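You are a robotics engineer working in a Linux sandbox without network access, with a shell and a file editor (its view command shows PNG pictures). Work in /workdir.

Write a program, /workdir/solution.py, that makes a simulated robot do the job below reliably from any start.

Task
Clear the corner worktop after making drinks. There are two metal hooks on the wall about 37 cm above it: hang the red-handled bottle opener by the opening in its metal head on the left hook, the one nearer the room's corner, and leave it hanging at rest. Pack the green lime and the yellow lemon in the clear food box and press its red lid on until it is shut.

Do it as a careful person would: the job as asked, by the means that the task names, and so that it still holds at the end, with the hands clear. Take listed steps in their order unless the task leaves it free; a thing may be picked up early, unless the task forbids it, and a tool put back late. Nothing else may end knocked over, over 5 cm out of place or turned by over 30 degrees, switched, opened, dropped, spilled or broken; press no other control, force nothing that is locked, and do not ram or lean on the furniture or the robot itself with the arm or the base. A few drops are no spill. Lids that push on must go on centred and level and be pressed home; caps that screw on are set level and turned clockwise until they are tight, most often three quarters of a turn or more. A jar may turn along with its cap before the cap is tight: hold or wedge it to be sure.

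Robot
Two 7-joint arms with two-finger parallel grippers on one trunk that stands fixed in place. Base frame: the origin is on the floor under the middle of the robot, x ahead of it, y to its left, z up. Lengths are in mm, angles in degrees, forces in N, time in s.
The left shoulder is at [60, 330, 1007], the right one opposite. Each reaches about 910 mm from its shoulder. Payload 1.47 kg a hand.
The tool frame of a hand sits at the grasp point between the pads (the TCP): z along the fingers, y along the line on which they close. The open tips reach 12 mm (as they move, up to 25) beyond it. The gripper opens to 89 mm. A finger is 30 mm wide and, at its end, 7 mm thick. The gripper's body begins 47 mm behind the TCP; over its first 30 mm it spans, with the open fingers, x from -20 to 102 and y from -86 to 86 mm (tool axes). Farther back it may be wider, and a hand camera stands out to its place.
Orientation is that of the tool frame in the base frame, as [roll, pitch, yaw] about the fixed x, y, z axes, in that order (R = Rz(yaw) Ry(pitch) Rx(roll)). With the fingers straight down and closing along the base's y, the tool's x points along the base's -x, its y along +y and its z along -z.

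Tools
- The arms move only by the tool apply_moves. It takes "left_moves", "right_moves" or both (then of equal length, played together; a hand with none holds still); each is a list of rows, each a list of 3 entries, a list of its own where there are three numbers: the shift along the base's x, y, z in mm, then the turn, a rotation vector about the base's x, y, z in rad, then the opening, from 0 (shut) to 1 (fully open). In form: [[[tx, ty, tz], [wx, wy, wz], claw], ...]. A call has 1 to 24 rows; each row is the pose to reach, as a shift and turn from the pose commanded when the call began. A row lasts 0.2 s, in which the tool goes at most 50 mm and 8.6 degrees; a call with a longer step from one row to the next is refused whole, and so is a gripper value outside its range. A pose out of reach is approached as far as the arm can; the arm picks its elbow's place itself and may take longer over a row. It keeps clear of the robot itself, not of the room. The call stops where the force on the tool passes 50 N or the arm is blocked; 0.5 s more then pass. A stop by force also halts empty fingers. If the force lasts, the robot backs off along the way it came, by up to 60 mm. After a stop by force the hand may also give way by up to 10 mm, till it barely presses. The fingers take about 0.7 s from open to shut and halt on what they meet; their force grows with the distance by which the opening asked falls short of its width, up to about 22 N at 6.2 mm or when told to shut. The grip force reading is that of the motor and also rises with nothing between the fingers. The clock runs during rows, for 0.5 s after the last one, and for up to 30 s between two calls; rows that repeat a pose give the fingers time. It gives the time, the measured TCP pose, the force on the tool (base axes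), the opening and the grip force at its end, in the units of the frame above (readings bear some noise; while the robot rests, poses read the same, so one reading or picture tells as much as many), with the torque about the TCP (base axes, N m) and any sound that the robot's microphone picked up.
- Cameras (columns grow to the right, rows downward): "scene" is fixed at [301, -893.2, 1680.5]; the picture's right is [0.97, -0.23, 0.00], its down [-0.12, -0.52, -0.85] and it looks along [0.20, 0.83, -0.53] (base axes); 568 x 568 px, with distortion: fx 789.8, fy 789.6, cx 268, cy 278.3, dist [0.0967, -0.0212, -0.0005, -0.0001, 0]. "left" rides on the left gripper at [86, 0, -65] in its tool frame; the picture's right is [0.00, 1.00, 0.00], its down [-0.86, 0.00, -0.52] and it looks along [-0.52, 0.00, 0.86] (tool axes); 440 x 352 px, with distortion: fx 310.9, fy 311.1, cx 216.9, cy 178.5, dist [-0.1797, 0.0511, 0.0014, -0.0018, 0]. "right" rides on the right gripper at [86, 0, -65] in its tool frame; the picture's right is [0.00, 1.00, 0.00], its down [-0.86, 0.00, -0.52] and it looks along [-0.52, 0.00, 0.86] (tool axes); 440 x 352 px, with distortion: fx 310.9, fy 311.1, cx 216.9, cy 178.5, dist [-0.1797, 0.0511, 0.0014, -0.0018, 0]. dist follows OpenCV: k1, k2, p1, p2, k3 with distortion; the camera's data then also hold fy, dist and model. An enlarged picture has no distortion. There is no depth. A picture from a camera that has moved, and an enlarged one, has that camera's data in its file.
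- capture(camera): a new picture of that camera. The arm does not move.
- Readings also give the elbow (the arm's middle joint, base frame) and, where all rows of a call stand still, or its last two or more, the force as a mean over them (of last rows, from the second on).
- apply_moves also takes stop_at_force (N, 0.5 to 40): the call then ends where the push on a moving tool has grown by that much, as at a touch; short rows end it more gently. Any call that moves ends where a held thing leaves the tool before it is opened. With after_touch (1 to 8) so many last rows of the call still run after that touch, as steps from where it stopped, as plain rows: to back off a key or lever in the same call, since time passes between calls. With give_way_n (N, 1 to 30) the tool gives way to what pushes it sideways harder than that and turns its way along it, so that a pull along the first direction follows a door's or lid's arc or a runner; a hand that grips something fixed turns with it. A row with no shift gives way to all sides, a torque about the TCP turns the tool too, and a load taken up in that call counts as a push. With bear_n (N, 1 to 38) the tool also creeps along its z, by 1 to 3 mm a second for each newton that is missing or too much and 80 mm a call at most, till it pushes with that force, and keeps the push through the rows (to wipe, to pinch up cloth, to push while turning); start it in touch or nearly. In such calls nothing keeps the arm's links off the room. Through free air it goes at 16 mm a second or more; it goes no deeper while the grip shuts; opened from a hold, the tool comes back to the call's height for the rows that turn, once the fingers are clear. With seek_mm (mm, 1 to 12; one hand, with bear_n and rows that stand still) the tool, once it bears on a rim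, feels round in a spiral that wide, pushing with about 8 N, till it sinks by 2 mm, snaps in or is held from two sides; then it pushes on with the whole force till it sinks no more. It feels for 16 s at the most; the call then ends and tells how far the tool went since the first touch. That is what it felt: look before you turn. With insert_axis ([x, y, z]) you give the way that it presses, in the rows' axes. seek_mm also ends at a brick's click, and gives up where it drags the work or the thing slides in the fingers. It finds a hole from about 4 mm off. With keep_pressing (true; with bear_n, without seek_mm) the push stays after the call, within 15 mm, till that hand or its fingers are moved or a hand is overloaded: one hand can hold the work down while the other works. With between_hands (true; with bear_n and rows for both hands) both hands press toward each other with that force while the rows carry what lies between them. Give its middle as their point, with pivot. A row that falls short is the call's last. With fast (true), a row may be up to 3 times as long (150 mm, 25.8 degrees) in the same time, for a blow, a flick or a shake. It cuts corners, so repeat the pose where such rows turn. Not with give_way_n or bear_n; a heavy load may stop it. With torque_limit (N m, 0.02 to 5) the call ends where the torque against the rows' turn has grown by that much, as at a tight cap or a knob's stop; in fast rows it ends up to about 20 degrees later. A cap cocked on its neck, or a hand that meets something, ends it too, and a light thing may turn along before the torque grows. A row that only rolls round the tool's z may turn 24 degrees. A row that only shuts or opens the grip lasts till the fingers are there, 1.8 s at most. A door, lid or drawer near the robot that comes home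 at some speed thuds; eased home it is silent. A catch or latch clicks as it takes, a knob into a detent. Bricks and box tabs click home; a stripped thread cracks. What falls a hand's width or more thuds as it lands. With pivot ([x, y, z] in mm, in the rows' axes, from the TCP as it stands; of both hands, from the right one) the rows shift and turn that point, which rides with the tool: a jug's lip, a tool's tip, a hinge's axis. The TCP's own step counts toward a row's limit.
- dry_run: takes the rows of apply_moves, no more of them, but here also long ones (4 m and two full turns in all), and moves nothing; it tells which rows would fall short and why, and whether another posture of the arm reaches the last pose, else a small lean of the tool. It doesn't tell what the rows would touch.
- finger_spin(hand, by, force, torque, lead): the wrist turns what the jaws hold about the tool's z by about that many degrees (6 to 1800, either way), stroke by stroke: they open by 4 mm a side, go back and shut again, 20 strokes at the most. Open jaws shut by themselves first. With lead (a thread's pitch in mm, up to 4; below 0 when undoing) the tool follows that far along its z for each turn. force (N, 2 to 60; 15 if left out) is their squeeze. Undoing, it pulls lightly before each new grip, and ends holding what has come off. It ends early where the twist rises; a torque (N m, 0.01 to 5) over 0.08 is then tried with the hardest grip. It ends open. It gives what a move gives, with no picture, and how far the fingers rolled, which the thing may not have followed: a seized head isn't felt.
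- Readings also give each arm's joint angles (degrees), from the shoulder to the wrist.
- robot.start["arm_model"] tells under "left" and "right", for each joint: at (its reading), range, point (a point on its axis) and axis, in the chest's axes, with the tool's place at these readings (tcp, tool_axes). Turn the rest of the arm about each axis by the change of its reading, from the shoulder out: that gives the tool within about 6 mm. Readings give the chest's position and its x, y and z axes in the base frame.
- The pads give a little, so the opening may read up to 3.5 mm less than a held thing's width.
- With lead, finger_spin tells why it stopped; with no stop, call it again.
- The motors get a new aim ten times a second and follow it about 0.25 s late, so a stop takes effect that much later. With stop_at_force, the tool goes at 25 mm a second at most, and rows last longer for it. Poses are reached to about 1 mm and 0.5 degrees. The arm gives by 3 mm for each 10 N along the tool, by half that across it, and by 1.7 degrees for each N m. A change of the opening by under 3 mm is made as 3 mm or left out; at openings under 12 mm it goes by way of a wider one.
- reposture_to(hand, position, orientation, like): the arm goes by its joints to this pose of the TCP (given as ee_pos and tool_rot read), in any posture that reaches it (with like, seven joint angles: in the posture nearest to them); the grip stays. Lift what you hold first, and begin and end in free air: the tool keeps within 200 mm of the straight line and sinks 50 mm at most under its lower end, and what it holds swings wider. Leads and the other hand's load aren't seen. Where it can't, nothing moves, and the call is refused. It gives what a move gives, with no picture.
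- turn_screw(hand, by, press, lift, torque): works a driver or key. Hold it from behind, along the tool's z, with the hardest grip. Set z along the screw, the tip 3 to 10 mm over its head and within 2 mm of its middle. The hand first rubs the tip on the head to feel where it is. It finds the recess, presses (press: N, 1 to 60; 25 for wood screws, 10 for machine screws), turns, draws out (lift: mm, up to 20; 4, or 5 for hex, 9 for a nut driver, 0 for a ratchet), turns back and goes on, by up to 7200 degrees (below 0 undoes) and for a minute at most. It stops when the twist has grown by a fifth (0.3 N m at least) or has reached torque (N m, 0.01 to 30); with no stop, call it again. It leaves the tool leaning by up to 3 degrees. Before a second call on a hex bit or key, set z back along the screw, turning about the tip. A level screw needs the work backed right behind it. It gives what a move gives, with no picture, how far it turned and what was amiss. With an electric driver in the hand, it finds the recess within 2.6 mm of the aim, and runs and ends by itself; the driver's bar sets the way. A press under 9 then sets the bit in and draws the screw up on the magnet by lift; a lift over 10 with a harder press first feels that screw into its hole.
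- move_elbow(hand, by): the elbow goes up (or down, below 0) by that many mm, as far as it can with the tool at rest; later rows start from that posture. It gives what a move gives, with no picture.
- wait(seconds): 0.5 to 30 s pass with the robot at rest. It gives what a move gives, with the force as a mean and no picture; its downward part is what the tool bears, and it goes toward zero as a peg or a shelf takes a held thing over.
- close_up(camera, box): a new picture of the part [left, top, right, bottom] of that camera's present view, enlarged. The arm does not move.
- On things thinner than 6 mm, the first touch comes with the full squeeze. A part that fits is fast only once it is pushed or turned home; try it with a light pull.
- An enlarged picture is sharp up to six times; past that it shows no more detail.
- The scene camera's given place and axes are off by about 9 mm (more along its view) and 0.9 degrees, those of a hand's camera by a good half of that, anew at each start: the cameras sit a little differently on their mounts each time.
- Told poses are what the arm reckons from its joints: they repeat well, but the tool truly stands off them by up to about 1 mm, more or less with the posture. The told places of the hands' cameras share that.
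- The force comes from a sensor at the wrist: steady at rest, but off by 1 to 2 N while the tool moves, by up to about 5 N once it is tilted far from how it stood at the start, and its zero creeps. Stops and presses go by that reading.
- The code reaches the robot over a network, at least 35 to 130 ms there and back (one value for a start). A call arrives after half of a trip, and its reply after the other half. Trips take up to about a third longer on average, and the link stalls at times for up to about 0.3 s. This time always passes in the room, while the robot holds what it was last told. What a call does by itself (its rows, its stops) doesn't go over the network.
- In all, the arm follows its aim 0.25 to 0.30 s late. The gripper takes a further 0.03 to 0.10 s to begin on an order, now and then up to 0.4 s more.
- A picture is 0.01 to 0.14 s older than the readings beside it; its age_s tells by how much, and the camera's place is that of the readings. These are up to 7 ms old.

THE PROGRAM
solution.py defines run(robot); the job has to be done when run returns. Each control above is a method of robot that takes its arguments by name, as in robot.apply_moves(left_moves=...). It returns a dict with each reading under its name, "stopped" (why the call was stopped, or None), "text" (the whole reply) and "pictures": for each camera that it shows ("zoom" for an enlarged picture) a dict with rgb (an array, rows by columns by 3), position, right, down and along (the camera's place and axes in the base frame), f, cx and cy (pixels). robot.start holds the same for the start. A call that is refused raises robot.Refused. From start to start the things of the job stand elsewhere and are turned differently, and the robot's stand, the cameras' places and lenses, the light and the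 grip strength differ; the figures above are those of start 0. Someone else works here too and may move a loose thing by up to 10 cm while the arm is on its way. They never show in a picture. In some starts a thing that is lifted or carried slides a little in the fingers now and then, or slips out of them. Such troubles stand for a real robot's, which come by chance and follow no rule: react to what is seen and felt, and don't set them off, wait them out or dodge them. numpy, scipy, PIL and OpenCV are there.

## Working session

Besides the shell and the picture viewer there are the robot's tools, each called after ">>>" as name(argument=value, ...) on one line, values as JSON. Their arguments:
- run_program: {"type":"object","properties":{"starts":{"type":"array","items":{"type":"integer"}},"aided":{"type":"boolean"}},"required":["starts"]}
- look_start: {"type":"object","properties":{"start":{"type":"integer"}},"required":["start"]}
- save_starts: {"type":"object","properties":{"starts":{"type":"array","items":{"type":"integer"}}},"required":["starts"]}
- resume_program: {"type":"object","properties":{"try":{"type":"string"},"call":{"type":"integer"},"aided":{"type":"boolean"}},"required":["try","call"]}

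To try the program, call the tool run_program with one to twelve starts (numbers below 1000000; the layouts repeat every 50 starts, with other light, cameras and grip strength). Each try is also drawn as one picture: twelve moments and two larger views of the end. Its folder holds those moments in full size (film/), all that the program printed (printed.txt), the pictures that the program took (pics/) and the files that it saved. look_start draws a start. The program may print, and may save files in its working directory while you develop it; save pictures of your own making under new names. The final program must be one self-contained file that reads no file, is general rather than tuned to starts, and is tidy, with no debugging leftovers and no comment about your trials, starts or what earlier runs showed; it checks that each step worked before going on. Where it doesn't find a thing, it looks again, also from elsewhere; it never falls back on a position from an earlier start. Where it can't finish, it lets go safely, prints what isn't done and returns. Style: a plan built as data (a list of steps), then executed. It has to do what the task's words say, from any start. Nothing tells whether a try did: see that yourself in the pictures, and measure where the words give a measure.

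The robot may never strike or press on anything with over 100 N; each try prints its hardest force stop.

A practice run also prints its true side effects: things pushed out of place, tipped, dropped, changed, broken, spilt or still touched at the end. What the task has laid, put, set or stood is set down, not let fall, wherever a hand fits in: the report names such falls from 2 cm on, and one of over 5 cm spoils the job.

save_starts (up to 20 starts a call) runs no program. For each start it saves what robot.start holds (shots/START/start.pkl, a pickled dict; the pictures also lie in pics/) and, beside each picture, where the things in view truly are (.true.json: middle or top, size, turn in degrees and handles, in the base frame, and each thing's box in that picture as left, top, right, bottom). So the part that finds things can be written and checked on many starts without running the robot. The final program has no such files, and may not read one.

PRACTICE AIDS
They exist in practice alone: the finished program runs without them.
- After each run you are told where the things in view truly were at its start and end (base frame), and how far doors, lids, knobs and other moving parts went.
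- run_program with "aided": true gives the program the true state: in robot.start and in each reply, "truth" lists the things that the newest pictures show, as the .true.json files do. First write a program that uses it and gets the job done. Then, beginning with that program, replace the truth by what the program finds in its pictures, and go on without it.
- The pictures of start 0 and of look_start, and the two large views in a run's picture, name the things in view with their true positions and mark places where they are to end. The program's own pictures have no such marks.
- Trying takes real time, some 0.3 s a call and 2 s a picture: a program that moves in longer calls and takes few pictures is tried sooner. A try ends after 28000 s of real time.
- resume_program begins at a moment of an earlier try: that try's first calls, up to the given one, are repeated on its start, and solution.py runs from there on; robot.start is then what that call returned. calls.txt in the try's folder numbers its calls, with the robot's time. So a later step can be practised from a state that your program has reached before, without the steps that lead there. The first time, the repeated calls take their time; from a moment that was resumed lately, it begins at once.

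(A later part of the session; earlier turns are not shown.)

```bash
cd /workdir; cat src/00_head.py src/10_arm.py src/20_room.py src/30_plan.py
```

```text
"""Hang the bottle opener on the left hook, pack the lime and the lemon, and shut the food box.

Lengths are in mm. Angles are in radians unless a name or a comment says degrees.
"""
import time
from collections import Counter, defaultdict
from collections.abc import Callable
from dataclasses import dataclass, field
from functools import cache, partial
from itertools import product

import cv2
import numpy as np
from scipy import ndimage
from scipy.spatial.transform import Rotation

X, Y, Z = np.eye(3)
SIDES = ("left", "right")


class Setback(Exception):
    """A step did not work out and has to be begun again."""


# ---------------------------------------------------------------- geometry

def unit(v):
    v = np.asarray(v, float)
    return v / np.linalg.norm(v, axis=-1, keepdims=True)


def ramp(value, low, high):
    return np.clip((value - low) / (high - low), 0, 1)


def turn(vector):
    return Rotation.from_rotvec(vector).as_matrix()


def turn_vector(matrix):
    return Rotation.from_matrix(matrix).as_rotvec()


def about(axis, angles):
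    """Rotation matrices about the y (1) or z (2) axis, one for each angle."""
    i, j = (axis + 1) % 3, (axis + 2) % 3
    m = np.zeros(np.shape(angles) + (3, 3))
    m[..., axis, axis] = 1
    m[..., i, i] = m[..., j, j] = np.cos(angles)
    m[..., j, i] = np.sin(angles)
    m[..., i, j] = -m[..., j, i]
    return m


def heading(angle):
    return np.array([np.cos(angle), np.sin(angle), 0.0])


def wrap(angle, period=2 * np.pi):
    return (angle + period / 2) % period - period / 2


def axes(z, x):
    """A rotation matrix with this z axis and an x axis as near to x as can be."""
    z = unit(z)
    x = unit(x - z * np.dot(x, z))
    return np.column_stack([x, np.cross(z, x), z])


@dataclass
class Pose:
    p: np.ndarray
    R: np.ndarray = field(default_factory=lambda: np.eye(3))

    def __matmul__(self, other):
        return Pose(self.p + self.R @ other.p, self.R @ other.R)

    def inverse(self):
        return Pose(-self.R.T @ self.p, self.R.T)

    def outer(self, points):
        return np.asarray(points, float) @ self.R.T + self.p

    def inner(self, points):
        return (np.asarray(points, float) - self.p) @ self.R

    def shifted(self, shift):
        return Pose(self.p + shift, self.R)

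    def backed(self, distance):
        return self.shifted(-distance * self.R[:, 2])

    def toward(self, other, part):
        return Pose(self.p + part * (other.p - self.p), turn(part * turn_vector(other.R @ self.R.T)) @ self.R)

    def gap(self, other):
        """How far another pose is away, and by how much it is turned."""
        return np.linalg.norm(other.p - self.p), np.linalg.norm(turn_vector(other.R @ self.R.T))

    def steps(self, other, length, angle):
        """Poses along the straight way to another, at most that far apart."""
        count = int(np.max(np.divide(self.gap(other), (length, angle)))) + 1
        return [self.toward(other, k / count) for k in range(1, count + 1)]

    @property
    def yaw(self):
        return np.arctan2(self.R[1, 0], self.R[0, 0])


def level(p, yaw):
    return Pose(np.asarray(p, float), about(2, yaw))


def chain(a, b, radius, count):
    """A row of balls (x, y, z, radius) from a to b."""
    return np.column_stack([np.linspace(a, b, count), np.full(count, float(radius))])


def moved(pose, balls):
    return np.column_stack([pose.outer(balls[:, :3]), balls[:, 3]])


def ball_distance(balls, points):
    return (np.linalg.norm(points[..., None, :] - balls[:, :3], axis=-1) - balls[:, 3]).min(axis=-1)


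def box_distance(points, low, high):
    d = np.maximum(np.asarray(low) - points, points - np.asarray(high))
    return np.linalg.norm(np.maximum(d, 0), axis=-1) + np.minimum(d.max(axis=-1), 0)


# ---------------------------------------------------------------- the robot's body

# Balls that cover the links of the straight right arm, from its shoulder: (joint they ride on, balls).
LINK_BALLS = [
    (0, chain((0, 0, -200), (0, 0, 0), 54, 4)),
    (1, chain((0, 72, 0), (0, 72, 70), 55, 2)),
    (1, chain((0, 45, 115), (0, 0, 160), 50, 2)),
    (2, chain((10, 0, 215), (52, 0, 293), 52, 3)),
    (3, chain((52, -80, 293), (-20, -80, 390), 55, 4)),
    (3, chain((-25, -35, 400), (-25, 0, 410), 46, 2)),
    (3, chain((-25, 0, 450), (-25, 0, 490), 46, 2)),
    (4, chain((-25, -35, 530), (-25, -68, 575), 42, 2)),
    (4, chain((-25, -66, 610), (-25, -62, 638), 46, 2)),
    (5, chain((-25, 0, 635), (-101, 0, 625), 46, 3)),
    (5, chain((-101, 0, 665), (-101, 0, 735), 43, 3)),
]
# The gripper's body, the box on its back and the camera on its stalk, in the tool frame.
PALM_BALLS = np.vstack([
    chain((0, -24, -110), (0, 24, -110), 36, 3),
    chain((0, -32, -70), (0, 32, -70), 25, 4),
    chain((-50, 0, -125), (-50, 0, -95), 26, 2),
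    chain((50, 0, -125), (70, 0, -92), 12, 3),
    [(88, 0, -68, 24)],
])
FINGER_END = 7.0        # a finger's thickness at its tip,
FINGER_TAPER = 0.25     # and how it grows from there
FULL_OPENING = 88.8
FINGERS_DOWN = axes(-Z, X)
CAMERA_MOUNT = Pose(np.array([86.0, 0, -65]), axes([-0.518, 0, 0.855], Y))


def tip_reach(opening):
    """How far the finger tips stand beyond the tool's centre point at this opening."""
    return np.sqrt(53.9 ** 2 - (opening / 2 - 9.6) ** 2) - 29.26


def hand_balls(opening):
    """Balls along the edges of the fingers, on their knuckles and on the gripper's body."""
    balls = [PALM_BALLS]
    for s in (-1, 1):
        y, z = opening / 2, tip_reach(opening)
        backs = [(x, s * (y + FINGER_END + FINGER_TAPER * b - 2.5), z - b, 2.5)
                 for x in (-13, 13) for b in (2.5, 9, 16, 23, 30, 37, 44)]
        pads = [(x, s * (y + 2.5), z - b, 2.5) for x, b in ((-13, 2.5), (0, 2.5), (13, 2.5), (-13, 20), (13, 20))]
        knuckles = [(0, s * (y + 16), z - 62, 16), (0, s * (0.82 * y + 38), z - 0.4 * y - 64, 14)]
        balls += [backs, pads, knuckles]
    return np.vstack(balls)


class Kinematics:
    """One arm: joints about z and y by turns, with offsets at the elbow and the wrist."""

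    def __init__(self, start, side):
        model = start["arm_model"][side]
        points, spins, tcp = np.array(model["point"]), unit(model["axis"]), np.array(model["tcp"])
        for i, angle in enumerate(np.radians(model["at"])):
            back = turn(-angle * spins[i])
            tcp = points[i] + back @ (tcp - points[i])
            points[i + 1:] = points[i] + (points[i + 1:] - points[i]) @ back.T
            spins[i + 1:] = spins[i + 1:] @ back.T
        self.signs = np.sign(spins.sum(axis=1))
        self.shoulder = points[0] + start["chest position"]
        self.points = (np.vstack([points, tcp]) - points[0]) * [1, 0, 1]
        self.tool_axes = np.diag([-1.0, -1, 1])
        self.low, self.high = np.radians(model["range"]).T
        mirror = [1, 1 if side == "right" else -1, 1, 1]
        self.ball_link = np.concatenate([[link] * len(balls) for link, balls in LINK_BALLS])
        self.balls = np.vstack([balls for _, balls in LINK_BALLS]) * mirror

    def frames(self, q):
        """For postures (n, 7): each link's turn (n, 7, 3, 3) and each joint's place with the tool's (n, 8, 3)."""
        turns, places = np.empty((len(q), 7, 3, 3)), np.empty((len(q), 8, 3))
        places[:, 0], R = self.shoulder, np.eye(3)
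        for i in range(7):
            R = turns[:, i] = R @ about(2 - i % 2, self.signs[i] * q[:, i])
            places[:, i + 1] = places[:, i] + R @ (self.points[i + 1] - self.points[i])
        return turns, places

    def pose(self, q):
        turns, places = self.frames(q[None])
        return Pose(places[0, 7], turns[0, 6] @ self.tool_axes)

    def body(self, q, tool_balls):
        """Centres (n, balls, 3) and radii of the links' balls followed by the tool's."""
        turns, places = self.frames(q)
        k = self.ball_link
        links = places[:, k] + np.einsum("nkij,kj->nki", turns[:, k], self.balls[:, :3] - self.points[k])
        tool = places[:, 7:] + (tool_balls[:, :3] @ self.tool_axes) @ turns[:, 6].transpose(0, 2, 1)
        return np.concatenate([links, tool], axis=1), np.concatenate([self.balls[:, 3], tool_balls[:, 3]])

    def jacobian(self, q):
        """The Jacobian with lengths in units of 300 mm, and the tool's places and axes."""
        turns, places = self.frames(q)
        spins = np.stack([turns[:, i, :, 2 - i % 2] * self.signs[i] for i in range(7)], axis=1)
        sweep = np.cross(spins, places[:, 7:] - places[:, :7]) / 300
        return np.concatenate([sweep, spins], axis=2).transpose(0, 2, 1), places[:, 7], turns[:, 6] @ self.tool_axes

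    def agility(self, q):
        """How far postures are from a singular one."""
        return np.linalg.svd(self.jacobian(q)[0], compute_uv=False)[:, -1]

    def swivel(self, q):
        """How far the elbow is turned from upright, about the line from the shoulder to the wrist."""
        places = self.frames(q)[1] - self.shoulder
        line = unit(places[:, 4])
        across = np.cross(line, Z)
        return np.arctan2((places[:, 3] * across).sum(axis=1), (places[:, 3] * np.cross(across, line)).sum(axis=1))

    def slack(self, q):
        return np.minimum(q - self.low, self.high - q).min(axis=-1)

    def track(self, q, goal):
        """The nearest postures that reach the goal, and which of them do."""
        for _ in range(4):
            J, p, R = self.jacobian(q)
            error = np.hstack([(goal.p - p) / 300, turn_vector(goal.R @ R.transpose(0, 2, 1))])
            Jt = J.transpose(0, 2, 1)
            q = q + (Jt @ np.linalg.solve(J @ Jt + 1e-4 * np.eye(6), error[..., None]))[..., 0]
        return q, np.linalg.norm(error, axis=1) < 0.005

    def postures(self, goal):
        """Postures that reach the goal, found in closed form for a sweep of the last joint."""
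        upper, fore = self.points[3], self.points[4] - self.points[3]
        t7 = np.radians(np.arange(-168, 169, 3.0))
        R6 = goal.R @ self.tool_axes @ about(2, -t7)
        wrist = goal.p - self.shoulder - R6 @ (self.points[7] - self.points[5])
        span = ((wrist ** 2).sum(axis=1) - upper @ upper - fore @ fore) / (2 * np.sqrt(upper @ upper * (fore @ fore)))
        t4 = np.arctan2(upper[0], upper[2]) - np.arctan2(fore[0], fore[2]) + np.arccos(np.clip(span, -1, 1))
        w4, w6 = about(1, -t4) @ upper + fore, np.einsum("nji,nj->ni", R6, wrist)
        lean = w4[:, 2] / np.hypot(w6[:, 0], w6[:, 2])
        ok = (np.abs(span) < 1) & (np.abs(lean) < 1)
        t4, t7, R6, wrist, w4, w6, lean = (a[ok] for a in (t4, t7, R6, wrist, w4, w6, lean))
        found = []
        for elbow in (-1, 1):
            t6 = elbow * np.arccos(lean) - np.arctan2(w6[:, 0], w6[:, 2])
            R5 = R6 @ about(1, -t6)
            w5 = np.einsum("nji,nj->ni", R5, wrist)
            t5 = np.arctan2(0, w4[:, 0]) - np.arctan2(w5[:, 1], w5[:, 0])
            R3 = R5 @ about(2, -t5) @ about(1, -t4)
            for s in (-1, 1):
                t1, t3 = np.arctan2(s * R3[:, 1, 2], s * R3[:, 0, 2]), np.arctan2(s * R3[:, 2, 1], -s * R3[:, 2, 0])
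                found.append(np.column_stack([t1, s * np.arccos(np.clip(R3[:, 2, 2], -1, 1)), t3, t4, t5, t6, t7]))
        q = wrap(np.vstack(found) * self.signs)
        return q[self.slack(q) > np.radians(6)]


# ---------------------------------------------------------------- the kitchen

# The room's frame has its origin on the worktop in the corner, x into the back wall, y into the side wall.
WORKTOP_HEIGHT = 800.0
WORKTOP_DEPTH = 538.0
UPSTAND_HEIGHT = 44.0
BACK_WALL = -5.0
FAR = 3000.0
FURNITURE = [
    ((BACK_WALL, -FAR, -FAR), (FAR, FAR, FAR)),             # back wall
    ((-560, -1, -FAR), (FAR, FAR, FAR)),                    # side wall
    ((-16, -FAR, 0), (FAR, FAR, UPSTAND_HEIGHT)),           # upstands
    ((-WORKTOP_DEPTH, -13, 0), (FAR, FAR, UPSTAND_HEIGHT)),
    ((-645, -19, -FAR), (-545, FAR, FAR)),                  # door frame
    ((-FAR, 70, -FAR), (-600, FAR, FAR)),                   # sliding door
    ((-500, -20, 385), (-365, FAR, 490)),                   # light switch
    ((-14, -625, 70), (FAR, -440, 165)),                    # sockets
    ((-375, -FAR, 748), (FAR, FAR, FAR)),                   # wall cupboards
    ((-440, -FAR, 0), (FAR, -770, 70)),                     # hob
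    ((-41, -700, 368), (FAR, -100, 420)),                   # the strip of wall with the hooks
]
CLUTTER_HEIGHT = 70.0
WORKTOP = ((-WORKTOP_DEPTH - 30, -FAR, -FAR), (FAR, FAR, CLUTTER_HEIGHT))   # with what may stand on it unseen
HOOD_SIDE = -668.0
HOOD_FACE = (np.array([-60.0, 0, 250]), unit([-0.86, 0, -0.51]))
ROBOT_STAND = [((-250, -480, 0), (215, 480, 745)), ((-260, -130, 0), (40, 130, 2000)),
               ((-160, -130, 1520), (0, 130, 2000))]


def furniture_distance(points):
    """Distance from points in the room's frame to the nearest fixed thing, the worktop apart."""
    hood = np.maximum.reduce([points[..., 1] - HOOD_SIDE, (points - HOOD_FACE[0]) @ HOOD_FACE[1],
                              HOOD_FACE[0][2] - points[..., 2], -375 - points[..., 0]])
    return np.minimum.reduce([hood] + [box_distance(points, *box) for box in FURNITURE])


# ---------------------------------------------------------------- motion planning

LINK_MARGIN = 8.0
BENT_BACK = -0.35       # with its wrist bent back beyond this, the arm does not always take the posture asked for
GOOD_POSTURE = 0.5      # the cost of a posture so good that no better one is looked for


class Space:
    """The free space of one arm, with a given opening and load, while the other arm rests.

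    Ways are planned with full care; less of it uses up the margins that the plan has left.
    """

    def __init__(self, arm, opening, load, care=1.0):
        self.kin, self.shunned, self.room, self.care = arm.kin, arm.shunned, arm.cell.room, care
        self.other_arm = arm.other.balls(arm.other.rest)
        self.tall = [(thing, pose) for thing, pose in arm.cell.poses.items()
                     if pose.outer(thing.parts[0].cloud)[:, 2].max() > WORKTOP_HEIGHT + CLUTTER_HEIGHT + 5]
        self.tool = np.vstack([hand_balls(opening), load])
        self.loaded = len(load) > 0
        links = arm.kin.ball_link
        self.margin = np.concatenate([np.where(links > 0, LINK_MARGIN * (2 * care - 1), -50), np.zeros(len(self.tool))])
        rank = np.concatenate([links, np.full(len(self.tool), 7)])
        bulky = np.concatenate([arm.kin.balls, self.tool])[:, 3] > 8
        self.pairs = np.nonzero((rank[:, None] - rank[None] >= 3) & bulky[:, None])
        self.moving = (rank >= 2) & bulky

    def obstacle_distance(self, points):
        local = self.room.inner(points)
        return np.minimum.reduce([furniture_distance(local), box_distance(local, *WORKTOP)]
                                 + [thing.distance(pose.inner(points)) for thing, pose in self.tall])

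    def tool_clearance(self, poses):
        points = np.array([pose.outer(self.tool[:, :3]) for pose in poses])
        return (self.obstacle_distance(points) - self.tool[:, 3]).min()

    def clearances(self, q):
        """For postures (n, 7): the room left round the links, and round the tool."""
        centres, radii = self.kin.body(q, self.tool)
        d = self.obstacle_distance(centres) - radii - self.margin
        c, r = centres[:, self.moving], radii[self.moving]
        stand = np.minimum.reduce([box_distance(c, *box) for box in ROBOT_STAND]) - r
        o = self.other_arm[:, :3]
        square = (c ** 2).sum(axis=2)[..., None] + (o ** 2).sum(axis=1) - 2 * c @ o.T
        other = (np.sqrt(np.maximum(square, 0)) - self.other_arm[:, 3]).min(axis=2) - r - 20
        i, j = self.pairs
        own = np.linalg.norm(centres[:, i] - centres[:, j], axis=2) - radii[i] - radii[j]
        n = len(self.kin.balls)
        body = np.minimum.reduce([d[:, :n].min(axis=1), stand.min(axis=1), other.min(axis=1), own.min(axis=1) - 8])
        if self.loaded:
            d[:, -1] = np.minimum(d[:, -1], self.room.inner(centres[:, -1])[:, 0] + WORKTOP_DEPTH - 30)
        for posture in self.shunned:
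            body = np.minimum(body, 300 * (np.linalg.norm(q - posture, axis=1) - 0.2))
        return body, d[:, n:].min(axis=1)

    def clearance(self, q):
        return np.minimum(*self.clearances(q))

    def follow(self, q, poses, near):
        """Carry postures straight through the poses: where they end, and what each way costs."""
        room, agility = self.clearances(q)[0], self.kin.agility(q)
        for a, b in zip(poses, poses[1:]):
            for pose in a.steps(b, 30, 0.15):
                q, reached = self.kin.track(q, pose)
                usable = reached & (self.kin.slack(q) > np.radians(5) * self.care)
                room = np.minimum(room, np.where(usable, self.clearances(q)[0], -FAR))
                agility = np.minimum(agility, self.kin.agility(q))
                if room.max() < 0:
                    return q, np.full(len(q), np.inf)
        usable = (room > 0) & (agility > 0.035 * self.care)
        return q, np.where(usable, self.posture_cost(q, room, agility, near), np.inf)

    def straight_cost(self, q, poses):
        """What it costs to go from a posture through the poses in straight lines."""
        start = self.kin.pose(q)
        ends = min(self.tool_clearance([start]), self.tool_clearance(poses[:1]))
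        if self.tool_clearance(start.steps(poses[0], 20, 0.1)) < min(ends - 3, 10):
            return np.inf
        return self.follow(q[None], [start] + poses, q)[1][0]

    def best_posture(self, poses, near):
        """The best posture at the first pose from which the others follow in straight lines: (cost, posture)."""
        q = self.kin.postures(poses[-1])
        if not len(q) or self.tool_clearance(poses[:1]) < 3:
            return np.inf, None
        room = self.clearances(q)[0]
        cost = np.where(room > 0, self.posture_cost(q, room, self.kin.agility(q), near), np.inf)
        q, cost = self.follow(q[np.argsort(cost)[:16]], poses[::-1], near)
        return cost.min(), q[cost.argmin()]

    def best_way(self, ways, near, limit=np.inf):
        """Of ways given as (cost, poses), the one that suits the arm best: (cost, poses, first posture)."""
        best = (limit, None, None)
        for cost, poses in sorted(ways, key=lambda way: way[0]):
            if cost + GOOD_POSTURE >= best[0]:
                break
            more, q = self.best_posture(poses, near)
            if cost + more < best[0]:
                best = (cost + more, poses, q)
        return best

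    def posture_cost(self, q, room, agility, near):
        return (3 * np.maximum(1 - room / 45, 0) ** 2 + 3 * np.maximum(1 - agility / 0.2, 0) ** 2
                + np.maximum(1 - self.kin.slack(q) / 0.45, 0) ** 2
                + 0.08 * np.abs(q - near) @ [1, 1, 1, 1, 1, 1, 0.5] + 0.5 * self.kin.swivel(q) ** 2
                + 2 * np.maximum(BENT_BACK - q[:, 5], 0)
                + np.maximum(np.abs(q[:, [0, 2, 4, 5]]) - [1.6, 1.4, 1.5, 2.1], 0).sum(axis=1))

    def route(self, start, goal, rng):
        """A list of postures from start to goal with free straight joint moves between them, or None."""
        ends = np.array([start, goal])
        end_room = self.clearance(ends)
        for margin, tries in ((30, 150), (15, 400), (5, 800)):
            def free(a, b):
                q = np.linspace(a, b, int(np.abs(b - a).max() / 0.035) + 2)
                away = np.linalg.norm(q[:, None] - ends, axis=2)
                need = np.minimum(margin, (end_room - 1.5 + 25 * away).min(axis=1))
                return all((self.clearance(q[part]) >= need[part]).all() for part in (np.s_[::-5], np.s_[:]))

            path = [start, goal] if free(start, goal) else self.grow_trees(start, goal, free, tries, rng)
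            if path:
                return self.straighten(path, free, rng)
        return None

    def grow_trees(self, start, goal, free, tries, rng):
        trees = [[[start]], [[goal]]]

        def reach(tree, target, limit):
            branch = min(tree, key=lambda nodes: np.linalg.norm(nodes[-1] - target))
            gap = target - branch[-1]
            node = branch[-1] + gap * min(1, limit / max(np.linalg.norm(gap), 1e-9))
            if free(branch[-1], node):
                tree.append(branch + [node])
                return tree[-1]

        for k in range(tries):
            sample = start + rng.random() * (goal - start) + rng.normal(size=7) * rng.uniform(0.1, 0.9)
            grown = reach(trees[k % 2], np.clip(sample, self.kin.low + 0.1, self.kin.high - 0.1), 0.6)
            joined = grown and reach(trees[1 - k % 2], grown[-1], np.inf)
            if joined:
                path = grown + joined[-2::-1]
                return path[::-1] if k % 2 else path
            if grown:
                reach(trees[1 - k % 2], grown[-1], 0.6)
        return None

    @staticmethod
    def straighten(path, free, rng):
        for _ in range(30 if len(path) > 2 else 0):
            i, j = np.sort(rng.choice(len(path) - 1, 2, replace=False))
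            a, b = (path[k] + rng.random() * (path[k + 1] - path[k]) for k in (i, j))
            if free(a, b):
                path = path[:i + 1] + [a, b] + path[j + 1:]
        lean = [path[0]]
        while len(path) > 1:
            j = next(j for j in range(len(path) - 1, 0, -1) if j == 1 or free(path[0], path[j]))
            path = path[j:]
            lean.append(path[0])
        return lean
```

```bash
cd /workdir; cat src/40_drive.py src/50_vision.py
```

```text
# ---------------------------------------------------------------- moving the arms

HOP = np.radians([28, 28, 28, 28, 35, 35, 50])     # how far the joints go in one call
NO_LOAD = np.zeros((0, 4))
DETOUR = 1.5            # what a way by the joints costs more than a straight one


class Arm:
    """One arm with its hand: readings, planned joint moves and straight tool moves."""

    def __init__(self, cell, side):
        self.cell, self.side = cell, side
        self.kin = Kinematics(cell.robot.start, side)
        self.mount = CAMERA_MOUNT
        self.rest = self.q
        self.shunned = []           # postures that the arm would not take
        self.aim = self.width       # the opening last asked for
        self.held = None            # the thing in the hand,
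        self.in_hand = None         # and its pose in the tool frame

    def read(self, name):
        return np.array(self.cell.readings[f"{self.side}_{name}"], float)

    @property
    def pose(self):
        return Pose(self.read("ee_pos"), Rotation.from_euler("xyz", self.read("tool_rot"), degrees=True).as_matrix())

    @property
    def q(self):
        return np.radians(self.read("joint angles"))

    @property
    def width(self):
        return float(self.read("width"))

    @property
    def resting(self):
        return np.abs(self.q - self.rest).max() < 0.2

    @property
    def other(self):
        return self.cell.arms[SIDES[self.side == "left"]]

    def balls(self, q):
        centres, radii = self.kin.body(q[None], hand_balls(self.width))
        return np.column_stack([centres[0], radii])

    def space(self, care=1.0):
        return Space(self, self.width, moved(self.in_hand, self.held.balls) if self.held else NO_LOAD, care)

    def can_follow(self, poses):
        """Whether the arm, as it stands now, gets through the poses in straight lines."""
        return self.space(0.5).follow(self.q[None], [self.pose] + poses, self.q)[1][0] < np.inf

    def call(self, name, **arguments):
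        """Call the robot and see that the load is still there. Gives the reason if the call was stopped."""
        stopped = self.cell.call(name, **arguments)["stopped"]
        if self.held and (self.width < self.held.width / 2 or "left the tool" in (stopped or "")):
            thing, self.held = self.held, None
            self.cell.lose(thing, self.pose @ self.in_hand)
            self.cell.slips += 1
            raise Setback(f"the {thing.name} slipped out of the hand")
        return stopped

    def rows(self, poses, **options):
        claw, here = float(np.clip(self.aim / FULL_OPENING, 0, 1)), self.pose
        moves = [[(pose.p - here.p).round(2).tolist(), turn_vector(pose.R @ here.R.T).round(5).tolist(), claw]
                 for pose in poses]
        return self.call("apply_moves", **{f"{self.side}_moves": moves}, **options)

    def grip(self, opening):
        self.aim = opening
        self.rows([self.pose] * 3)

    def glide(self, goal, step=32.0, force=None):
        """Go straight to the goal, by that many mm a row. With a force, a touch ends it; tells if one did."""
        options = {"stop_at_force": force} if force else {}
        while True:
            before, poses = self.pose, self.pose.steps(goal, step, 0.12 if step > 20 else 0.08)
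            stopped = self.rows(poses[:24], **options)
            if stopped and "as was asked" not in stopped:
                raise Setback(f"the {self.side} hand was stopped: {stopped}")
            if stopped or len(poses) <= 24 and np.all(np.less(self.pose.gap(goal), (5, 0.1))):
                return bool(stopped)
            if np.all(np.less(self.pose.gap(before), (3, 0.05))):
                raise Setback(f"the {self.side} hand does not reach that far")

    def feel(self, goal, force, step=3.0):
        """Go slowly toward the goal till a touch lasts. Tells how many mm were left to go."""
        for _ in range(5):
            before = self.pose
            if not self.glide(goal, step, force) or before.gap(self.pose)[0] < 1:
                break
        return self.pose.gap(goal)[0]

    def retreat(self, poses, step=12.0):
        """Back out through the poses, with or without the load."""
        try:
            for pose in poses:
                self.glide(pose, step)
        except Setback:
            self.glide(poses[-1], step)
            raise

    def alike(self, a, b, within):
        """Whether two postures put the arm in the same place, within that many mm."""
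        return np.linalg.norm(self.balls(a)[9:, :3] - self.balls(b)[9:, :3], axis=1).max() < within

    def glides_to(self, q):
        """Whether a straight move is free and leads about to this posture."""
        goal, space = self.kin.pose(q), self.space(0.5)
        end = space.follow(self.q[None], [self.pose, goal], self.q)[0][0]
        return self.alike(end, q, 30) and space.straight_cost(self.q, [goal]) < np.inf

    def hop(self, q):
        """Go to a posture nearby. Tells whether the arm took that posture."""
        goal = self.kin.pose(q)
        if q[5] < BENT_BACK and self.glides_to(q):
            self.glide(goal)
            return self.alike(self.q, q, 45)
        rest = about(2, -goal.yaw) @ goal.R
        angles = np.degrees([np.arctan2(-rest[1, 2], rest[1, 1]), np.arctan2(-rest[2, 0], rest[0, 0]), goal.yaw])
        try:
            stopped = self.call("reposture_to", hand=self.side, position=goal.p.tolist(),
                                orientation=angles.tolist(), like=np.degrees(q).tolist())
        except self.cell.robot.Refused:
            return False
        if stopped:
            raise Setback(f"the {self.side} arm was stopped on its way: {stopped}")
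        return self.alike(self.q, q, 35)

    def travel(self, goal):
        """Go to a posture by a planned way through free air. Tells whether the arm got there."""
        for _ in range(4):
            path = self.space().route(self.q, goal, self.cell.rng)
            if path is None:
                return False
            stops = []
            for a, b in zip(path, path[1:]):
                stops += list(np.linspace(a, b, int((np.abs(b - a) / HOP).max()) + 2)[1:])
            missed = next((q for q in stops if not self.hop(q)), None)
            if missed is None:
                return True
            if np.linalg.norm(missed - self.q) > 0.25:
                self.shunned.append(missed)
            if np.linalg.norm(missed - goal) < 0.25:
                return False
        return False

    def withdraw(self):
        if not self.resting and not self.travel(self.rest):
            raise Setback(f"the {self.side} arm finds no way back to its rest")

    def move(self, ways):
        """Go to the start of the best of some ways, given as (cost, poses), straight if that is free.

        Gives that way's poses, which the arm can then follow in straight lines.
        """
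        self.other.withdraw()
        for _ in range(4):
            space = self.space()
            cheap = sorted(ways, key=lambda way: way[0])[:8]
            cost, poses = min(((cost + space.straight_cost(self.q, poses), poses) for cost, poses in cheap),
                              key=lambda way: way[0], default=(np.inf, None))
            _, round_about, posture = space.best_way(ways, self.q, cost - DETOUR * (2 if self.held else 1))
            if round_about:
                if self.travel(posture):
                    if self.can_follow(round_about):
                        return round_about
                    self.shunned.append(posture)
            elif cost < np.inf:
                for pose in self.pose.steps(poses[0], 300, 1.3):
                    if space.straight_cost(self.q, poses) == np.inf:
                        break
                    self.glide(pose)
                else:
                    return poses
        raise Setback(f"the {self.side} arm finds no free way")


# ---------------------------------------------------------------- pictures and outline fitting

FAINT_EDGE = 8.0
MOUNT_SPREAD = np.array([4, 4, 7, 0.006, 0.006, 0.006])


class Picture:
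    """A picture of a hand's camera, with the pose and the opening of the hand that took it."""

    def __init__(self, data, arm):
        self.arm, self.tool, self.opening = arm, arm.pose, arm.read("width")
        self.rgb = cv2.GaussianBlur(np.float32(data["rgb"]), (0, 0), 0.7)
        self.focal = np.array([data["f"], data.get("fy", data["f"])])
        self.middle = np.array([data["cx"], data["cy"]])
        self.dist = np.array(data.get("dist", np.zeros(5)), float)
        self.hidden = np.zeros(self.rgb.shape[:2], np.uint8)
        self.hide(finger_parts(self.opening) + knuckle_parts(self.opening), self.tool)

    @property
    def camera(self):
        return self.tool @ self.arm.mount

    def hide(self, parts, pose, margin=4):
        """Mark the place of something that stands in front."""
        for part in parts:
            uv = np.int32(np.clip(self.pixels(self.outline(pose.outer(part.cloud))[0]), -FAR, FAR))
            if len(uv) > 2:
                cv2.fillPoly(self.hidden, [uv], 1)
                cv2.polylines(self.hidden, [uv], True, 1, 2 * margin + 1)

    def pixels(self, points, camera=None):
        local = (camera or self.camera).inner(points)
        flat = local[..., :2] / np.maximum(local[..., 2:], 1e-3)
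        r2 = np.minimum((flat ** 2).sum(axis=-1, keepdims=True), 2)
        k1, k2, p1, p2, k3 = self.dist
        skew = 2 * np.clip(flat, -2, 2) @ [[p2], [p1]]
        return self.middle + self.focal * (flat * (1 + r2 * (k1 + r2 * (k2 + r2 * k3)) + skew) + r2 * [p2, p1])

    def scale(self, point):
        """Pixels for each mm at a point."""
        return self.focal[0] / max(np.linalg.norm(point - self.camera.p), 60)

    def shows(self, uv, border=2, hidden_too=False):
        high = np.array(self.hidden.shape[::-1]) - 1
        inside = ((uv >= border) & (uv <= high - border)).all(axis=-1)
        u, v = np.moveaxis(np.clip(uv, 0, high).astype(int), -1, 0)
        return inside & (hidden_too | (self.hidden[v, u] == 0))

    def colours(self, uv):
        uv = np.float32(np.clip(uv, -FAR, FAR))
        return cv2.remap(self.rgb, uv, None, cv2.INTER_LINEAR, borderMode=cv2.BORDER_REPLICATE)

    def outline(self, cloud, spacing=4.0):
        """Points along the outline of a convex cloud, and the outline's direction at each."""
        local = self.camera.inner(cloud)
        ahead = local[:, 2] > 20 + 0.3 * np.linalg.norm(local[:, :2], axis=1)
        if ahead.sum() < 3:
            return np.zeros((2, 0, 3))
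        cloud, depth = cloud[ahead], local[ahead, 2]
        flat = self.focal * local[ahead, :2] / depth[:, None]
        a = cv2.convexHull(np.float32(flat), returnPoints=False).ravel()
        b = np.roll(a, -1)
        way = np.append(0, np.cumsum(np.linalg.norm(flat[b] - flat[a], axis=1)))
        count = min(int(way[-1] / spacing) + 8, 600)
        place = np.interp(np.arange(count) * way[-1] / count, way, np.arange(len(way)))
        k = place.astype(int)
        near, far = (1 - place + k) / depth[a[k]], (place - k) / depth[b[k]]
        side = cloud[b[k]] - cloud[a[k]]
        return cloud[a[k]] + side * (far / (near + far))[:, None], unit(side)

    def edges(self, points, directions, part, reach, hidden_too):
        """Look across an outline for the place where the part's colour ends.

        Gives the points that are in view, their outward normals, the edges found and how far each is trusted.
        """
        uv = self.pixels(points)
        seen = self.shows(uv, 3, hidden_too)
        points, uv = points[seen], uv[seen]
        if not len(uv):
            return points, uv, uv, np.zeros(0)
        normals = unit(self.pixels(points + 0.1 * directions[seen]) - uv)[:, ::-1] * [1, -1]
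        steps = np.arange(-np.ceil(reach) - 3, np.ceil(reach) + 3.1, 0.5)
        probes = uv[:, None] + steps[:, None] * normals[:, None]
        colours = self.colours(probes)
        profile, tint = colours @ part.look.mix, part.look.tint(colours)
        if part.look.mirrors:
            profile, tint = np.abs(profile - profile[:, -1:]), np.abs(tint - tint[:, -1:])
        fall = (profile[:, 3:-7] + profile[:, 4:-6] - profile[:, 6:-4] - profile[:, 7:-3]) / 2
        steps = steps[6:-6]
        peaks = (fall[:, 1:-1] >= fall[:, :-2]) & (fall[:, 1:-1] > fall[:, 2:])
        peaks &= self.shows(probes[:, 6:-6], 1, hidden_too)
        trust = peaks * ramp(np.maximum(tint[:, :-12], tint[:, 3:-9]) - tint[:, 12:], 0.05, 0.25)
        k = (trust * np.sqrt(np.maximum(fall[:, 1:-1], 0)) / (1 + (steps / reach) ** 2)).argmax(axis=1)
        rows = np.arange(len(k))
        before, strength, after = fall[rows, k], fall[rows, k + 1], fall[rows, k + 2]
        shift = steps[k] + 0.25 * np.clip((after - before) / np.maximum(2 * strength - before - after, 1e-6), -1, 1)
        usual = max(np.percentile(strength, 70), FAINT_EDGE)
        return points, normals, uv + shift[:, None] * normals, trust[rows, k] * ramp(strength / usual, 0.15, 0.45)


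@dataclass
class Look:
    """A colour: a linear mix of red, green and blue to place its edges, and a tint that is high only inside it."""
    mix: np.ndarray
    tint: Callable
    mirrors: bool = False   # whether it may as well look darker as lighter than its background


@dataclass
class Part:
    """A convex piece of a thing."""
    cloud: np.ndarray
    look: Look


class Edges:
    """The edges that a picture shows along the outline of a shape at a given pose."""

    def __init__(self, picture, parts, pose, reach, hidden_too=False):
        self.picture, found, self.length = picture, [], 0
        outlines = [picture.outline(np.maximum(pose.outer(part.cloud), (-np.inf, -np.inf, WORKTOP_HEIGHT)))
                    for part in parts]
        contours = [np.float32(picture.pixels(points)) for points, _ in outlines]
        for part, (points, directions), own in zip(parts, outlines, contours):
            free = np.ones(len(points), bool)
            for contour in contours:
                if contour is not own and len(contour):
                    free &= np.array([cv2.pointPolygonTest(contour, uv, True) < -0.5 for uv in own.tolist()], bool)
            self.length += free.sum()
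            found.append(picture.edges(points[free], directions[free], part, reach, hidden_too))
        points, self.normals, self.edges, self.weights = (np.concatenate(column) for column in zip(*found))
        self.points = pose.inner(points)

    def keep(self, which):
        self.points, self.normals, self.edges, self.weights = (
            column[which] for column in (self.points, self.normals, self.edges, self.weights))

    def misses(self, pose, camera=None):
        return ((self.picture.pixels(pose.outer(self.points), camera) - self.edges) * self.normals).sum(axis=1)


def nudged(pose, change):
    """The pose after a shift and a turn vector, both in its own axes."""
    return pose @ Pose(change[:3], turn(change[3:]))


def settle(misses, weights, change, spread, scale):
    """Improve the change of some parameters, each with its expected spread, till the misses are least."""
    steps = np.diag(np.asarray(spread, float))[np.nonzero(spread)]
    for _ in range(2):
        r = misses(change)
        J = np.column_stack([(misses(change + 1e-3 * step) - r) / 1e-3 for step in steps])
        so_far, move = steps @ change / (steps ** 2).sum(axis=1), np.zeros(len(steps))
        for _ in range(4):
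            JW = J.T * weights / (1 + ((r + J @ move) / scale) ** 2) ** 2
            move = -np.linalg.solve(JW @ J + np.eye(len(steps)), JW @ r + so_far)
        change = change + move @ steps
    return change


def support(misses, weights, tolerance):
    return float(np.mean(weights / (1 + (misses / tolerance) ** 4)))


@dataclass
class Fit:
    pose: Pose
    support: float = 0.0    # the share of the outline in view that lies on an edge
    seen: float = 0.0       # the share of the outline that is in view

    @property
    def merit(self):
        return self.support * min(self.seen / 0.6, 1) ** 0.5


def fit(pictures, parts, guess, spread, reach=12.0, roughness=0.5):
    """Move a shape from a guessed pose, off by up to reach mm, till its outline lies on the edges shown."""
    change = np.zeros(6)
    scales = np.array([picture.scale(guess.p) for picture in pictures])
    for within in np.geomspace(reach, 1.5 * roughness, 5):
        reaches = np.clip(within * scales, 2, 50)
        edges = [Edges(picture, parts, nudged(guess, change), r) for picture, r in zip(pictures, reaches)]
        weights, counts = np.concatenate([e.weights for e in edges]), [len(e.weights) for e in edges]
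        if weights.sum() < 5:
            return Fit(guess)

        def misses(c):
            pose = nudged(guess, c)
            return np.concatenate([e.misses(pose) for e in edges])

        tolerance = np.repeat(1 + roughness * scales, counts)
        change = settle(misses, weights / tolerance ** 2, change, spread, 0.7 * np.repeat(reaches, counts))
    return Fit(nudged(guess, change), support(misses(change), weights, tolerance),
               max(len(e.weights) / max(e.length, 1) for e in edges))
```

```bash
cd /workdir; cat src/55_shapes.py src/60_find.py
```

```text
# ---------------------------------------------------------------- colours and shapes

CAST = 8.0      # so much colour a thing casts into its own shadow


def channels(rgb):
    return np.moveaxis(rgb, -1, 0)


def redness(rgb):
    r, g, b = channels(rgb)
    excess = r - np.maximum(g, b) - 0.7 * np.abs(g - b)
    return 0.6 * ramp((excess - CAST) / (r + 15), 0.08, 0.25) + 0.4 * ramp(excess / (r + 15), -0.15, 0.2)


def glare(rgb):
    return ramp(rgb[..., 1], 235, 250)


def yellowness(rgb):
    r, g, b = channels(rgb)
    return np.maximum(ramp((g - b - CAST) / (r + 15), 0.12, 0.3) * ramp(r / (g + 1), 0.9, 0.98), glare(rgb))


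def greenness(rgb):
    r, g, b = channels(rgb)
    return np.maximum(ramp((g - b - CAST) / (g + 15), 0.15, 0.35) * ramp(r / (g + 1), 1.02, 0.94), glare(rgb))


def paleness(rgb):
    return 0.8 * np.log(np.maximum(2 * rgb.min(axis=-1) - rgb.max(axis=-1), 0) + 25)


def darkness(rgb):
    return -1.5 * np.log(rgb[..., 2] + 15)


GREY = np.ones(3) / 3
RED = Look(np.array([1, -0.5, -0.5]), redness)
YELLOW = Look(np.array([0.6, 0.4, -0.6]), yellowness)
GREEN = Look(np.array([0.2, 0.8, -1]), greenness)
PALE = Look(GREY, paleness)
DARK = Look(-GREY, darkness)
STEEL = Look(GREY, paleness, mirrors=True)


def slab(*sections):
    """Points round rectangles with round corners, each given as (z, half length, half width, radius)."""
    arc = np.linspace(0, np.pi / 2, 7)
    return np.array([(i * (a - r + r * np.cos(t)), j * (b - r + r * np.sin(t)), z)
                     for z, a, b, r in sections for i in (-1, 1) for j in (-1, 1) for t in arc])


def lathe(*sections):
    """Points round circles about the x axis, each given as (x, radius)."""
    return np.array([(x, r * np.cos(t), r * np.sin(t)) for x, r in sections for t in np.arange(24) * np.pi / 12])


def finger_parts(opening):
    """The pad, the plate and the rib of each finger, in the tool frame."""
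    layers = ((0, 1.2, 15.1, -0.3, 4.3), (1.2, 6, 16.75, 0, 3.85), (6, 12.8, 9, 9.65, 3.1))
    places = [Pose(np.array([0, s * opening / 2, tip_reach(opening) - 20]), np.array([X, s * Z, Y])) for s in (-1, 1)]
    return [Part(place.outer(slab((inner, half, 20, radius), (outer, half, 20, radius)) - back * Y), DARK)
            for place in places for inner, outer, half, back, radius in layers]


def knuckle_parts(opening):
    block = slab((-30, 14, 14, 3), (0, 14, 6, 3))
    return [Part(block + [0, s * (opening / 2 + 11), tip_reach(opening) - 32], DARK) for s in (-1, 1)]


def spindle(*sections):
    """Balls along the x axis, each given as (x, radius)."""
    return np.array([(x, 0, 0, radius) for x, radius in sections], float)


def tub_distance(points):
    """Distance to the walls and the floor of the food box, from inside or outside."""
    x, y, z = np.moveaxis(np.abs(points), -1, 0)
    corner = np.stack([x - 55, y - 19.2], axis=-1)
    outward = np.linalg.norm(np.maximum(corner, 0), axis=-1) + np.minimum(corner.max(axis=-1), 0)
    height = points[..., 2]
    inner = np.interp(height, (-27, 30), (16.5, 20.2))
    wall = np.maximum(inner - outward, outward - inner - 5)
    return np.where(height > 30, np.hypot(np.maximum(wall, 0), z - 30), wall)


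@dataclass(eq=False)
class Thing:
    """Something to be found: its shape about its middle, with x along its length."""
    name: str
    parts: list
    half: tuple             # half its length, width and height
    roughness: float        # how far its outline may differ from the model's
    rim_height: float = 0   # where, above its middle, its outline is widest
    width: float = 0        # how wide it is where it is gripped
    two_ended: bool = False
    tilt: float = 0         # by how much its front end is raised when it lies
    balls: np.ndarray = None
    solid: Callable = None  # the distance to it, where the balls are too coarse

    def __repr__(self):
        return self.name

    def distance(self, points):
        return self.solid(points) if self.solid else ball_distance(self.balls, points)

    def lying(self, pose):
        return Pose(pose.p, about(2, pose.yaw) @ about(1, -self.tilt))


OPENER = Thing("bottle opener", [
    Part(lathe((-69.5, 5.7), (-61, 10.1), (-41, 11.5), (-10, 9.8), (18, 7.9)), RED),
    Part(np.vstack([slab((-1, 17.4, 20.5, 11), (1, 17.4, 20.5, 11)) + 52.4 * X, lathe((28, 4))]), STEEL),
], (70, 20, 9.3), 1.2, width=21.5, two_ended=True, tilt=-0.052,
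    balls=np.vstack([chain((-59, 0, 0), (13, 0, 0), 11, 7), chain((42, -10, 0), (60, -10, 0), 10, 2),
                     chain((42, 10, 0), (60, 10, 0), 10, 2)]))
LIME = Thing("lime", [
    Part(lathe(*((s * x, r) for s in (-1, 1) for x, r in (
        (29.7, 3), (28.2, 7.5), (26, 11.2), (21, 16.4), (17, 19.1), (13, 21), (8.5, 22.5), (3, 23.3)))), GREEN),
], (30, 24, 23), 1.5, width=46, balls=spindle((-12, 17.5), (-6, 22), (0, 23.5), (6, 22), (12, 17.5)))
LEMON = Thing("lemon", [
    Part(lathe((-44, 2), (-37, 11.5), (-30, 19), (-25, 22.4), (-20, 25), (-14, 26.9), (-8, 28), (0, 28.6), (8, 28.2),
               (16, 26.9), (21, 25.3), (26, 23), (30, 20.2), (33, 17), (36.5, 12), (39.5, 5)), YELLOW),
], (42, 29, 28), 1.9, width=55.5, two_ended=True,
    balls=spindle((-35, 7), (-20, 18), (-10, 25.5), (0, 28.5), (8, 27.5), (16, 23.5)))
BOX = Thing("food box", [
    Part(slab((26.1, 80.35, 44.75, 25.5), (30.1, 80.35, 44.75, 25.5)), PALE),
    Part(slab((-28.8, 71, 34.3, 18.5), (26.1, 76, 40.5, 21)), PALE),
], (81, 45, 30), 0.5, 28, balls=chain((-40, 0, 0), (40, 0, 0), 45, 3), solid=tub_distance)
LID = Thing("lid", [
    Part(slab((-8.9, 83.9, 48.4, 29.3), (6.2, 83.9, 48.4, 29.3), (8, 82.7, 47.2, 28.1), (8.8, 79.8, 44.3, 25.2)), RED),
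    *(Part(slab((-18.1, 1.2, 24.6, 0.5), (2.5, 1.2, 24.6, 0.5)) + x * X, RED) for x in (-83.2, 83.2)),     # its tabs
], (85, 49, 13.5), 0.9, width=12, two_ended=True, tilt=0.058,
    balls=np.vstack([chain((-68, y, 0), (68, y, 0), 10, 5) for y in (-39, 39)]
                    + [chain((x, -20, z), (x, 20, z), 10, 2) for x, z in ((-76, 0), (76, -8))]),
    solid=partial(box_distance, low=(-84, -48.5, -9), high=(84, 48.5, 9)))
UPTURNED = Thing("upturned lid", [Part(part.cloud * [1, -1, -1], RED) for part in LID.parts],
                 (85, 49, 8.8), 0.9, width=4, balls=LID.balls * [1, -1, -1, 1], solid=LID.solid)
PLATE = Thing("hook", [Part(slab((0, 43.45, 25.8, 0.1), (0.6, 43.45, 25.8, 0.1)), DARK)], (43, 26, 0), 0.4)
THINGS = (BOX, LID, OPENER, LIME, LEMON)
FRUIT = (LIME, LEMON)
LIDS = (LID, UPTURNED)


# ---------------------------------------------------------------- finding things

SURE = 0.55             # the merit of a fit that is believed
MAP_STEP = 3.0
WORKTOP_AREA = ((-WORKTOP_DEPTH - 40, -900), (0, 0))
HOOK_AREA = ((60, 330), (660, 520))
# How far a guessed pose may be off, along and about the thing's own axes.
LOOSE = (15, 15, 8, 0.2, 0.2, 0.3)
ON_WALL = (20, 20, 8, 0, 0, 0)


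def measure_mount(picture):
    """Where the camera sits on the hand, told by the outline of the fingers before a light wall."""
    def tip_edges(change, reach):
        picture.arm.mount = nudged(CAMERA_MOUNT, change)
        found = Edges(picture, finger_parts(picture.opening), picture.tool, reach, hidden_too=True)
        found.keep(found.points[:, 2] > tip_reach(picture.opening) - 22)
        return found

    def camera(change):
        return picture.tool @ nudged(CAMERA_MOUNT, change)

    def contrast(change):
        uv = picture.pixels(picture.tool.outer(edges.points), camera(change))
        inside, outside = picture.colours(np.array([uv - 4 * edges.normals, uv + 4 * edges.normals])) @ GREY
        return np.mean((outside - inside) / (outside + inside + 10))

    def misses(change):
        return edges.misses(picture.tool, camera(change))

    edges = tip_edges(np.zeros(6), 2)
    best = max(np.mgrid[-16:17:2, -16:17:2, -28:29:4, :1, :1, :1].reshape(6, -1).T.astype(float), key=contrast)
    for reach in (6, 4, 2, 2):
        edges = tip_edges(best, reach)
        best = settle(misses, edges.weights, best, MOUNT_SPREAD, 0.6 * reach)
    return Fit(nudged(CAMERA_MOUNT, best), support(misses(best), edges.weights, 1.5), 1)


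def plane_view(picture, plane, area, step):
    """The picture drawn onto a part of a plane: the points in the plane's frame, their colours, which are seen."""
    (x0, y0), (x1, y1) = area
    grid = np.mgrid[x0:x1:step, y0:y1:step, :1].transpose(1, 2, 3, 0)[:, :, 0]
    uv = picture.pixels(plane.outer(grid))
    return grid, picture.colours(uv), picture.shows(uv)


def fit_room(pictures, guess, reach):
    """Fit the dark worktop's outline: the tops of the upstands and the front edge."""
    back, side = np.linspace(-750, 0, 26), np.linspace(-WORKTOP_DEPTH, BACK_WALL, 20)
    cloud = ([(BACK_WALL, y, UPSTAND_HEIGHT) for y in back] + [(x, 0, UPSTAND_HEIGHT) for x in side]
             + [(-WORKTOP_DEPTH, y, 0) for y in back])
    return fit(pictures, [Part(np.array(cloud), DARK)], guess, (30, 30, 0, 0, 0, 0.05), reach, 2.0)


def find_room(pictures):
    """Find the corner as two straight edges, square to each other, from the dark worktop to the light walls."""
    places, slopes = [], []
    for picture in pictures:
        plane = Pose((WORKTOP_HEIGHT + UPSTAND_HEIGHT) * Z)
        grid, colours, seen = plane_view(picture, plane, ((0, -900), (1400, 900)), 5.0)
        slope = np.stack(np.gradient(cv2.GaussianBlur(-darkness(colours), (0, 0), 1.0)), axis=-1)
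        steep = ndimage.binary_erosion(seen, iterations=4) & (np.linalg.norm(slope, axis=-1) > 0.15)
        places.append(grid[steep][:, :2])
        slopes.append(slope[steep])
    places, slopes = np.vstack(places), np.vstack(slopes)

    def wall(angle, nearest, farthest):
        normal = heading(angle)[:2]
        weights = (slopes @ normal) * (unit(slopes) @ normal > 0.95)
        votes, bins = np.histogram(places @ normal, np.arange(nearest, farthest, 5.0), weights=weights)
        votes = ndimage.gaussian_filter1d(votes, 1.5)
        return votes.max(), bins[votes.argmax()] + 2.5

    found = []
    for yaw in np.radians(np.arange(-75, 76)):
        (back, x), (side, y) = wall(yaw, WORKTOP_DEPTH + 100, 1300), wall(yaw + np.pi / 2, 100, 1100)
        found.append((back * side, yaw, about(2, yaw) @ [x - BACK_WALL, y, WORKTOP_HEIGHT]))
    _, yaw, corner = max(found, key=lambda entry: entry[0])
    return fit_room(pictures, level(corner, yaw), 25)


@cache
def stencil(thing, yaw):
    """A filter that answers with the contrast between a band inside the thing's outline and one outside it."""
    size = int((thing.half[0] + 30) / MAP_STEP)
    corners = (thing.parts[0].cloud @ about(2, yaw).T)[:, 1::-1] / MAP_STEP + size
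    inside = cv2.fillConvexPoly(np.zeros((2 * size + 1,) * 2), cv2.convexHull(np.int32(16 * corners)), 1, shift=4) > 0
    inner = inside & ~ndimage.binary_erosion(inside, iterations=4)
    outer = ndimage.binary_dilation(inside, iterations=4) & ~inside
    return np.float32(inner / inner.sum() - outer / outer.sum())


def patches(picture, thing, plane, area, yaws, count):
    """Poses on a plane where the picture shows patches of the thing's size and colour, the best first."""
    plane = plane @ Pose(thing.rim_height * Z)
    grid, colours, seen = plane_view(picture, plane, area, MAP_STEP)
    if seen.sum() < 100:
        return []
    tint = thing.parts[0].look.tint(colours)
    tint = np.float32(np.clip(tint - np.percentile(tint[seen], 35), 0, 1) * seen)
    scores = np.array([cv2.filter2D(tint, -1, stencil(thing, yaw), borderType=cv2.BORDER_CONSTANT) for yaw in yaws])
    found = []
    while len(found) < count and scores.max() > 0.15:
        k, i, j = np.unravel_index(scores.argmax(), scores.shape)
        found.append(plane @ level(grid[i, j] - thing.rim_height * Z, yaws[k]))
        alike = np.abs(wrap(yaws - yaws[k], np.pi)) < 0.6
        scores[alike[:, None, None] & (np.linalg.norm(grid - grid[i, j], axis=-1) < thing.half[1])] = 0
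    return found


def either_way(thing, pose):
    """The pose, and if the thing's ends differ, the one in which its main part lies the other way round."""
    middle = Pose(thing.parts[0].cloud[:, 0].mean() * X)
    return [pose @ middle @ level(np.zeros(3), yaw) @ middle.inverse() for yaw in (0, np.pi)[:1 + thing.two_ended]]


def best_fit(pictures, thing, guesses, spread, reach):
    fits = [fit(pictures, thing.parts, guess, spread, reach, thing.roughness) for guess in guesses]
    return max(fits, key=lambda found: found.merit, default=Fit(Pose(np.zeros(3))))


def flat_fit(pictures, thing, guesses, reach):
    """The best fit of a thing that lies flat. The opener may be rolled on its round handle, which is not noted."""
    guesses = [thing.lying(pose) for guess in guesses for pose in either_way(thing, guess)]
    found = best_fit(pictures, thing, guesses, (20, 20, 0.7, 0.3 * (thing is OPENER), 0, 0.4), reach)
    return Fit(thing.lying(found.pose), found.support, found.seen)


def search(picture, thing, room):
    """The best fit of a thing that lies flat anywhere on the worktop."""
    guesses = patches(picture, thing, room @ Pose(thing.half[2] * Z), WORKTOP_AREA, np.arange(18) * np.pi / 18, 3)
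    return flat_fit([picture], thing, guesses, 15)


def tint_at(picture, thing, points):
    """How much of the thing's colour the picture shows at some points; a little where it does not show them."""
    uv = picture.pixels(points)
    return np.where(picture.shows(uv), thing.parts[0].look.tint(picture.colours(uv)), 0.3)


def coloured_places(pictures, thing, room):
    """Points over the worktop at which all the pictures show the thing's colour."""
    (x0, y0), (x1, y1) = WORKTOP_AREA
    points = room.outer(np.mgrid[x0:x1:6, y0:y1:6, 10:95:10].reshape(3, -1, 9).transpose(1, 2, 0))
    return points[np.min([tint_at(picture, thing, points) for picture in pictures], axis=0) > 0.7]


def search_aloft(pictures, thing, room, rng):
    """The best fit of a thing that may lean or lie on another: random poses are bred till they cover its colour."""
    places = coloured_places(pictures, thing, room)
    if not len(places):
        return Fit(room)
    cloud = thing.parts[0].cloud
    middle, rays = cloud[:, 0].mean() * X, np.array([heading(angle) for angle in np.arange(16) * np.pi / 8])
    ends = (cloud - middle)[((cloud - middle) @ (rays / np.ptp(cloud, axis=0)).T).argmax(axis=0)] * [1, 1, 0]
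    probes = middle + np.vstack([ends - 5 * rays, 0.4 * ends[::2], ends + 7 * rays])
    signs = np.repeat([1 / 24, -1 / 16], [24, 16])

    def poses(genes):
        lean = genes[:, 4:] * [thing in LIDS, 1]
        R = about(2, genes[:, 3]) @ turn(np.column_stack([lean, np.zeros(len(lean))]))
        return genes[:, :3] - R @ middle, R

    spread = np.array([12, 12, 8, 0.25, 0.25, 0.25])
    genes = np.column_stack([rng.choice(places, 12000), rng.uniform(0, np.pi, 12000), rng.normal(0, 0.45, (12000, 2))])
    families = np.arange(12000) % 6
    for shrink in (1, 0.7, 0.5, 0.3, 0.2):
        p, R = poses(genes)
        points = p[:, None] + probes @ R.transpose(0, 2, 1)
        score = sum(tint_at(picture, thing, points) @ signs for picture in pictures)
        score -= 0.02 * np.maximum(WORKTOP_HEIGHT - points[:, :16, 2].min(axis=1), 0)
        best = np.array([np.argsort(np.where(families == k, -score, np.inf))[:12] for k in range(6)])
        p, R, parents = p[best[:, 0]], R[best[:, 0]], np.repeat(best.ravel(), 40)
        genes, families = genes[parents] + shrink * spread * rng.normal(size=(len(parents), 6)), families[parents]
    guesses = [pose for guess in map(Pose, p, R) for pose in either_way(thing, guess)]
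    return best_fit(pictures, thing, guesses, LOOSE, 10)


def find_hooks(picture, room):
    """The hooks' plates from the corner outward, with their z axes out of the wall and their y axes up."""
    wall = room @ Pose(BACK_WALL * X, np.column_stack([-Y, Z, -X]))
    fits = [fit([picture], PLATE.parts, guess, ON_WALL, 12, PLATE.roughness)
            for guess in patches(picture, PLATE, wall, HOOK_AREA, np.zeros(1), 12)]
    return sorted((f.pose for f in fits if f.merit > SURE), key=lambda pose: wall.inner(pose.p)[0])
```

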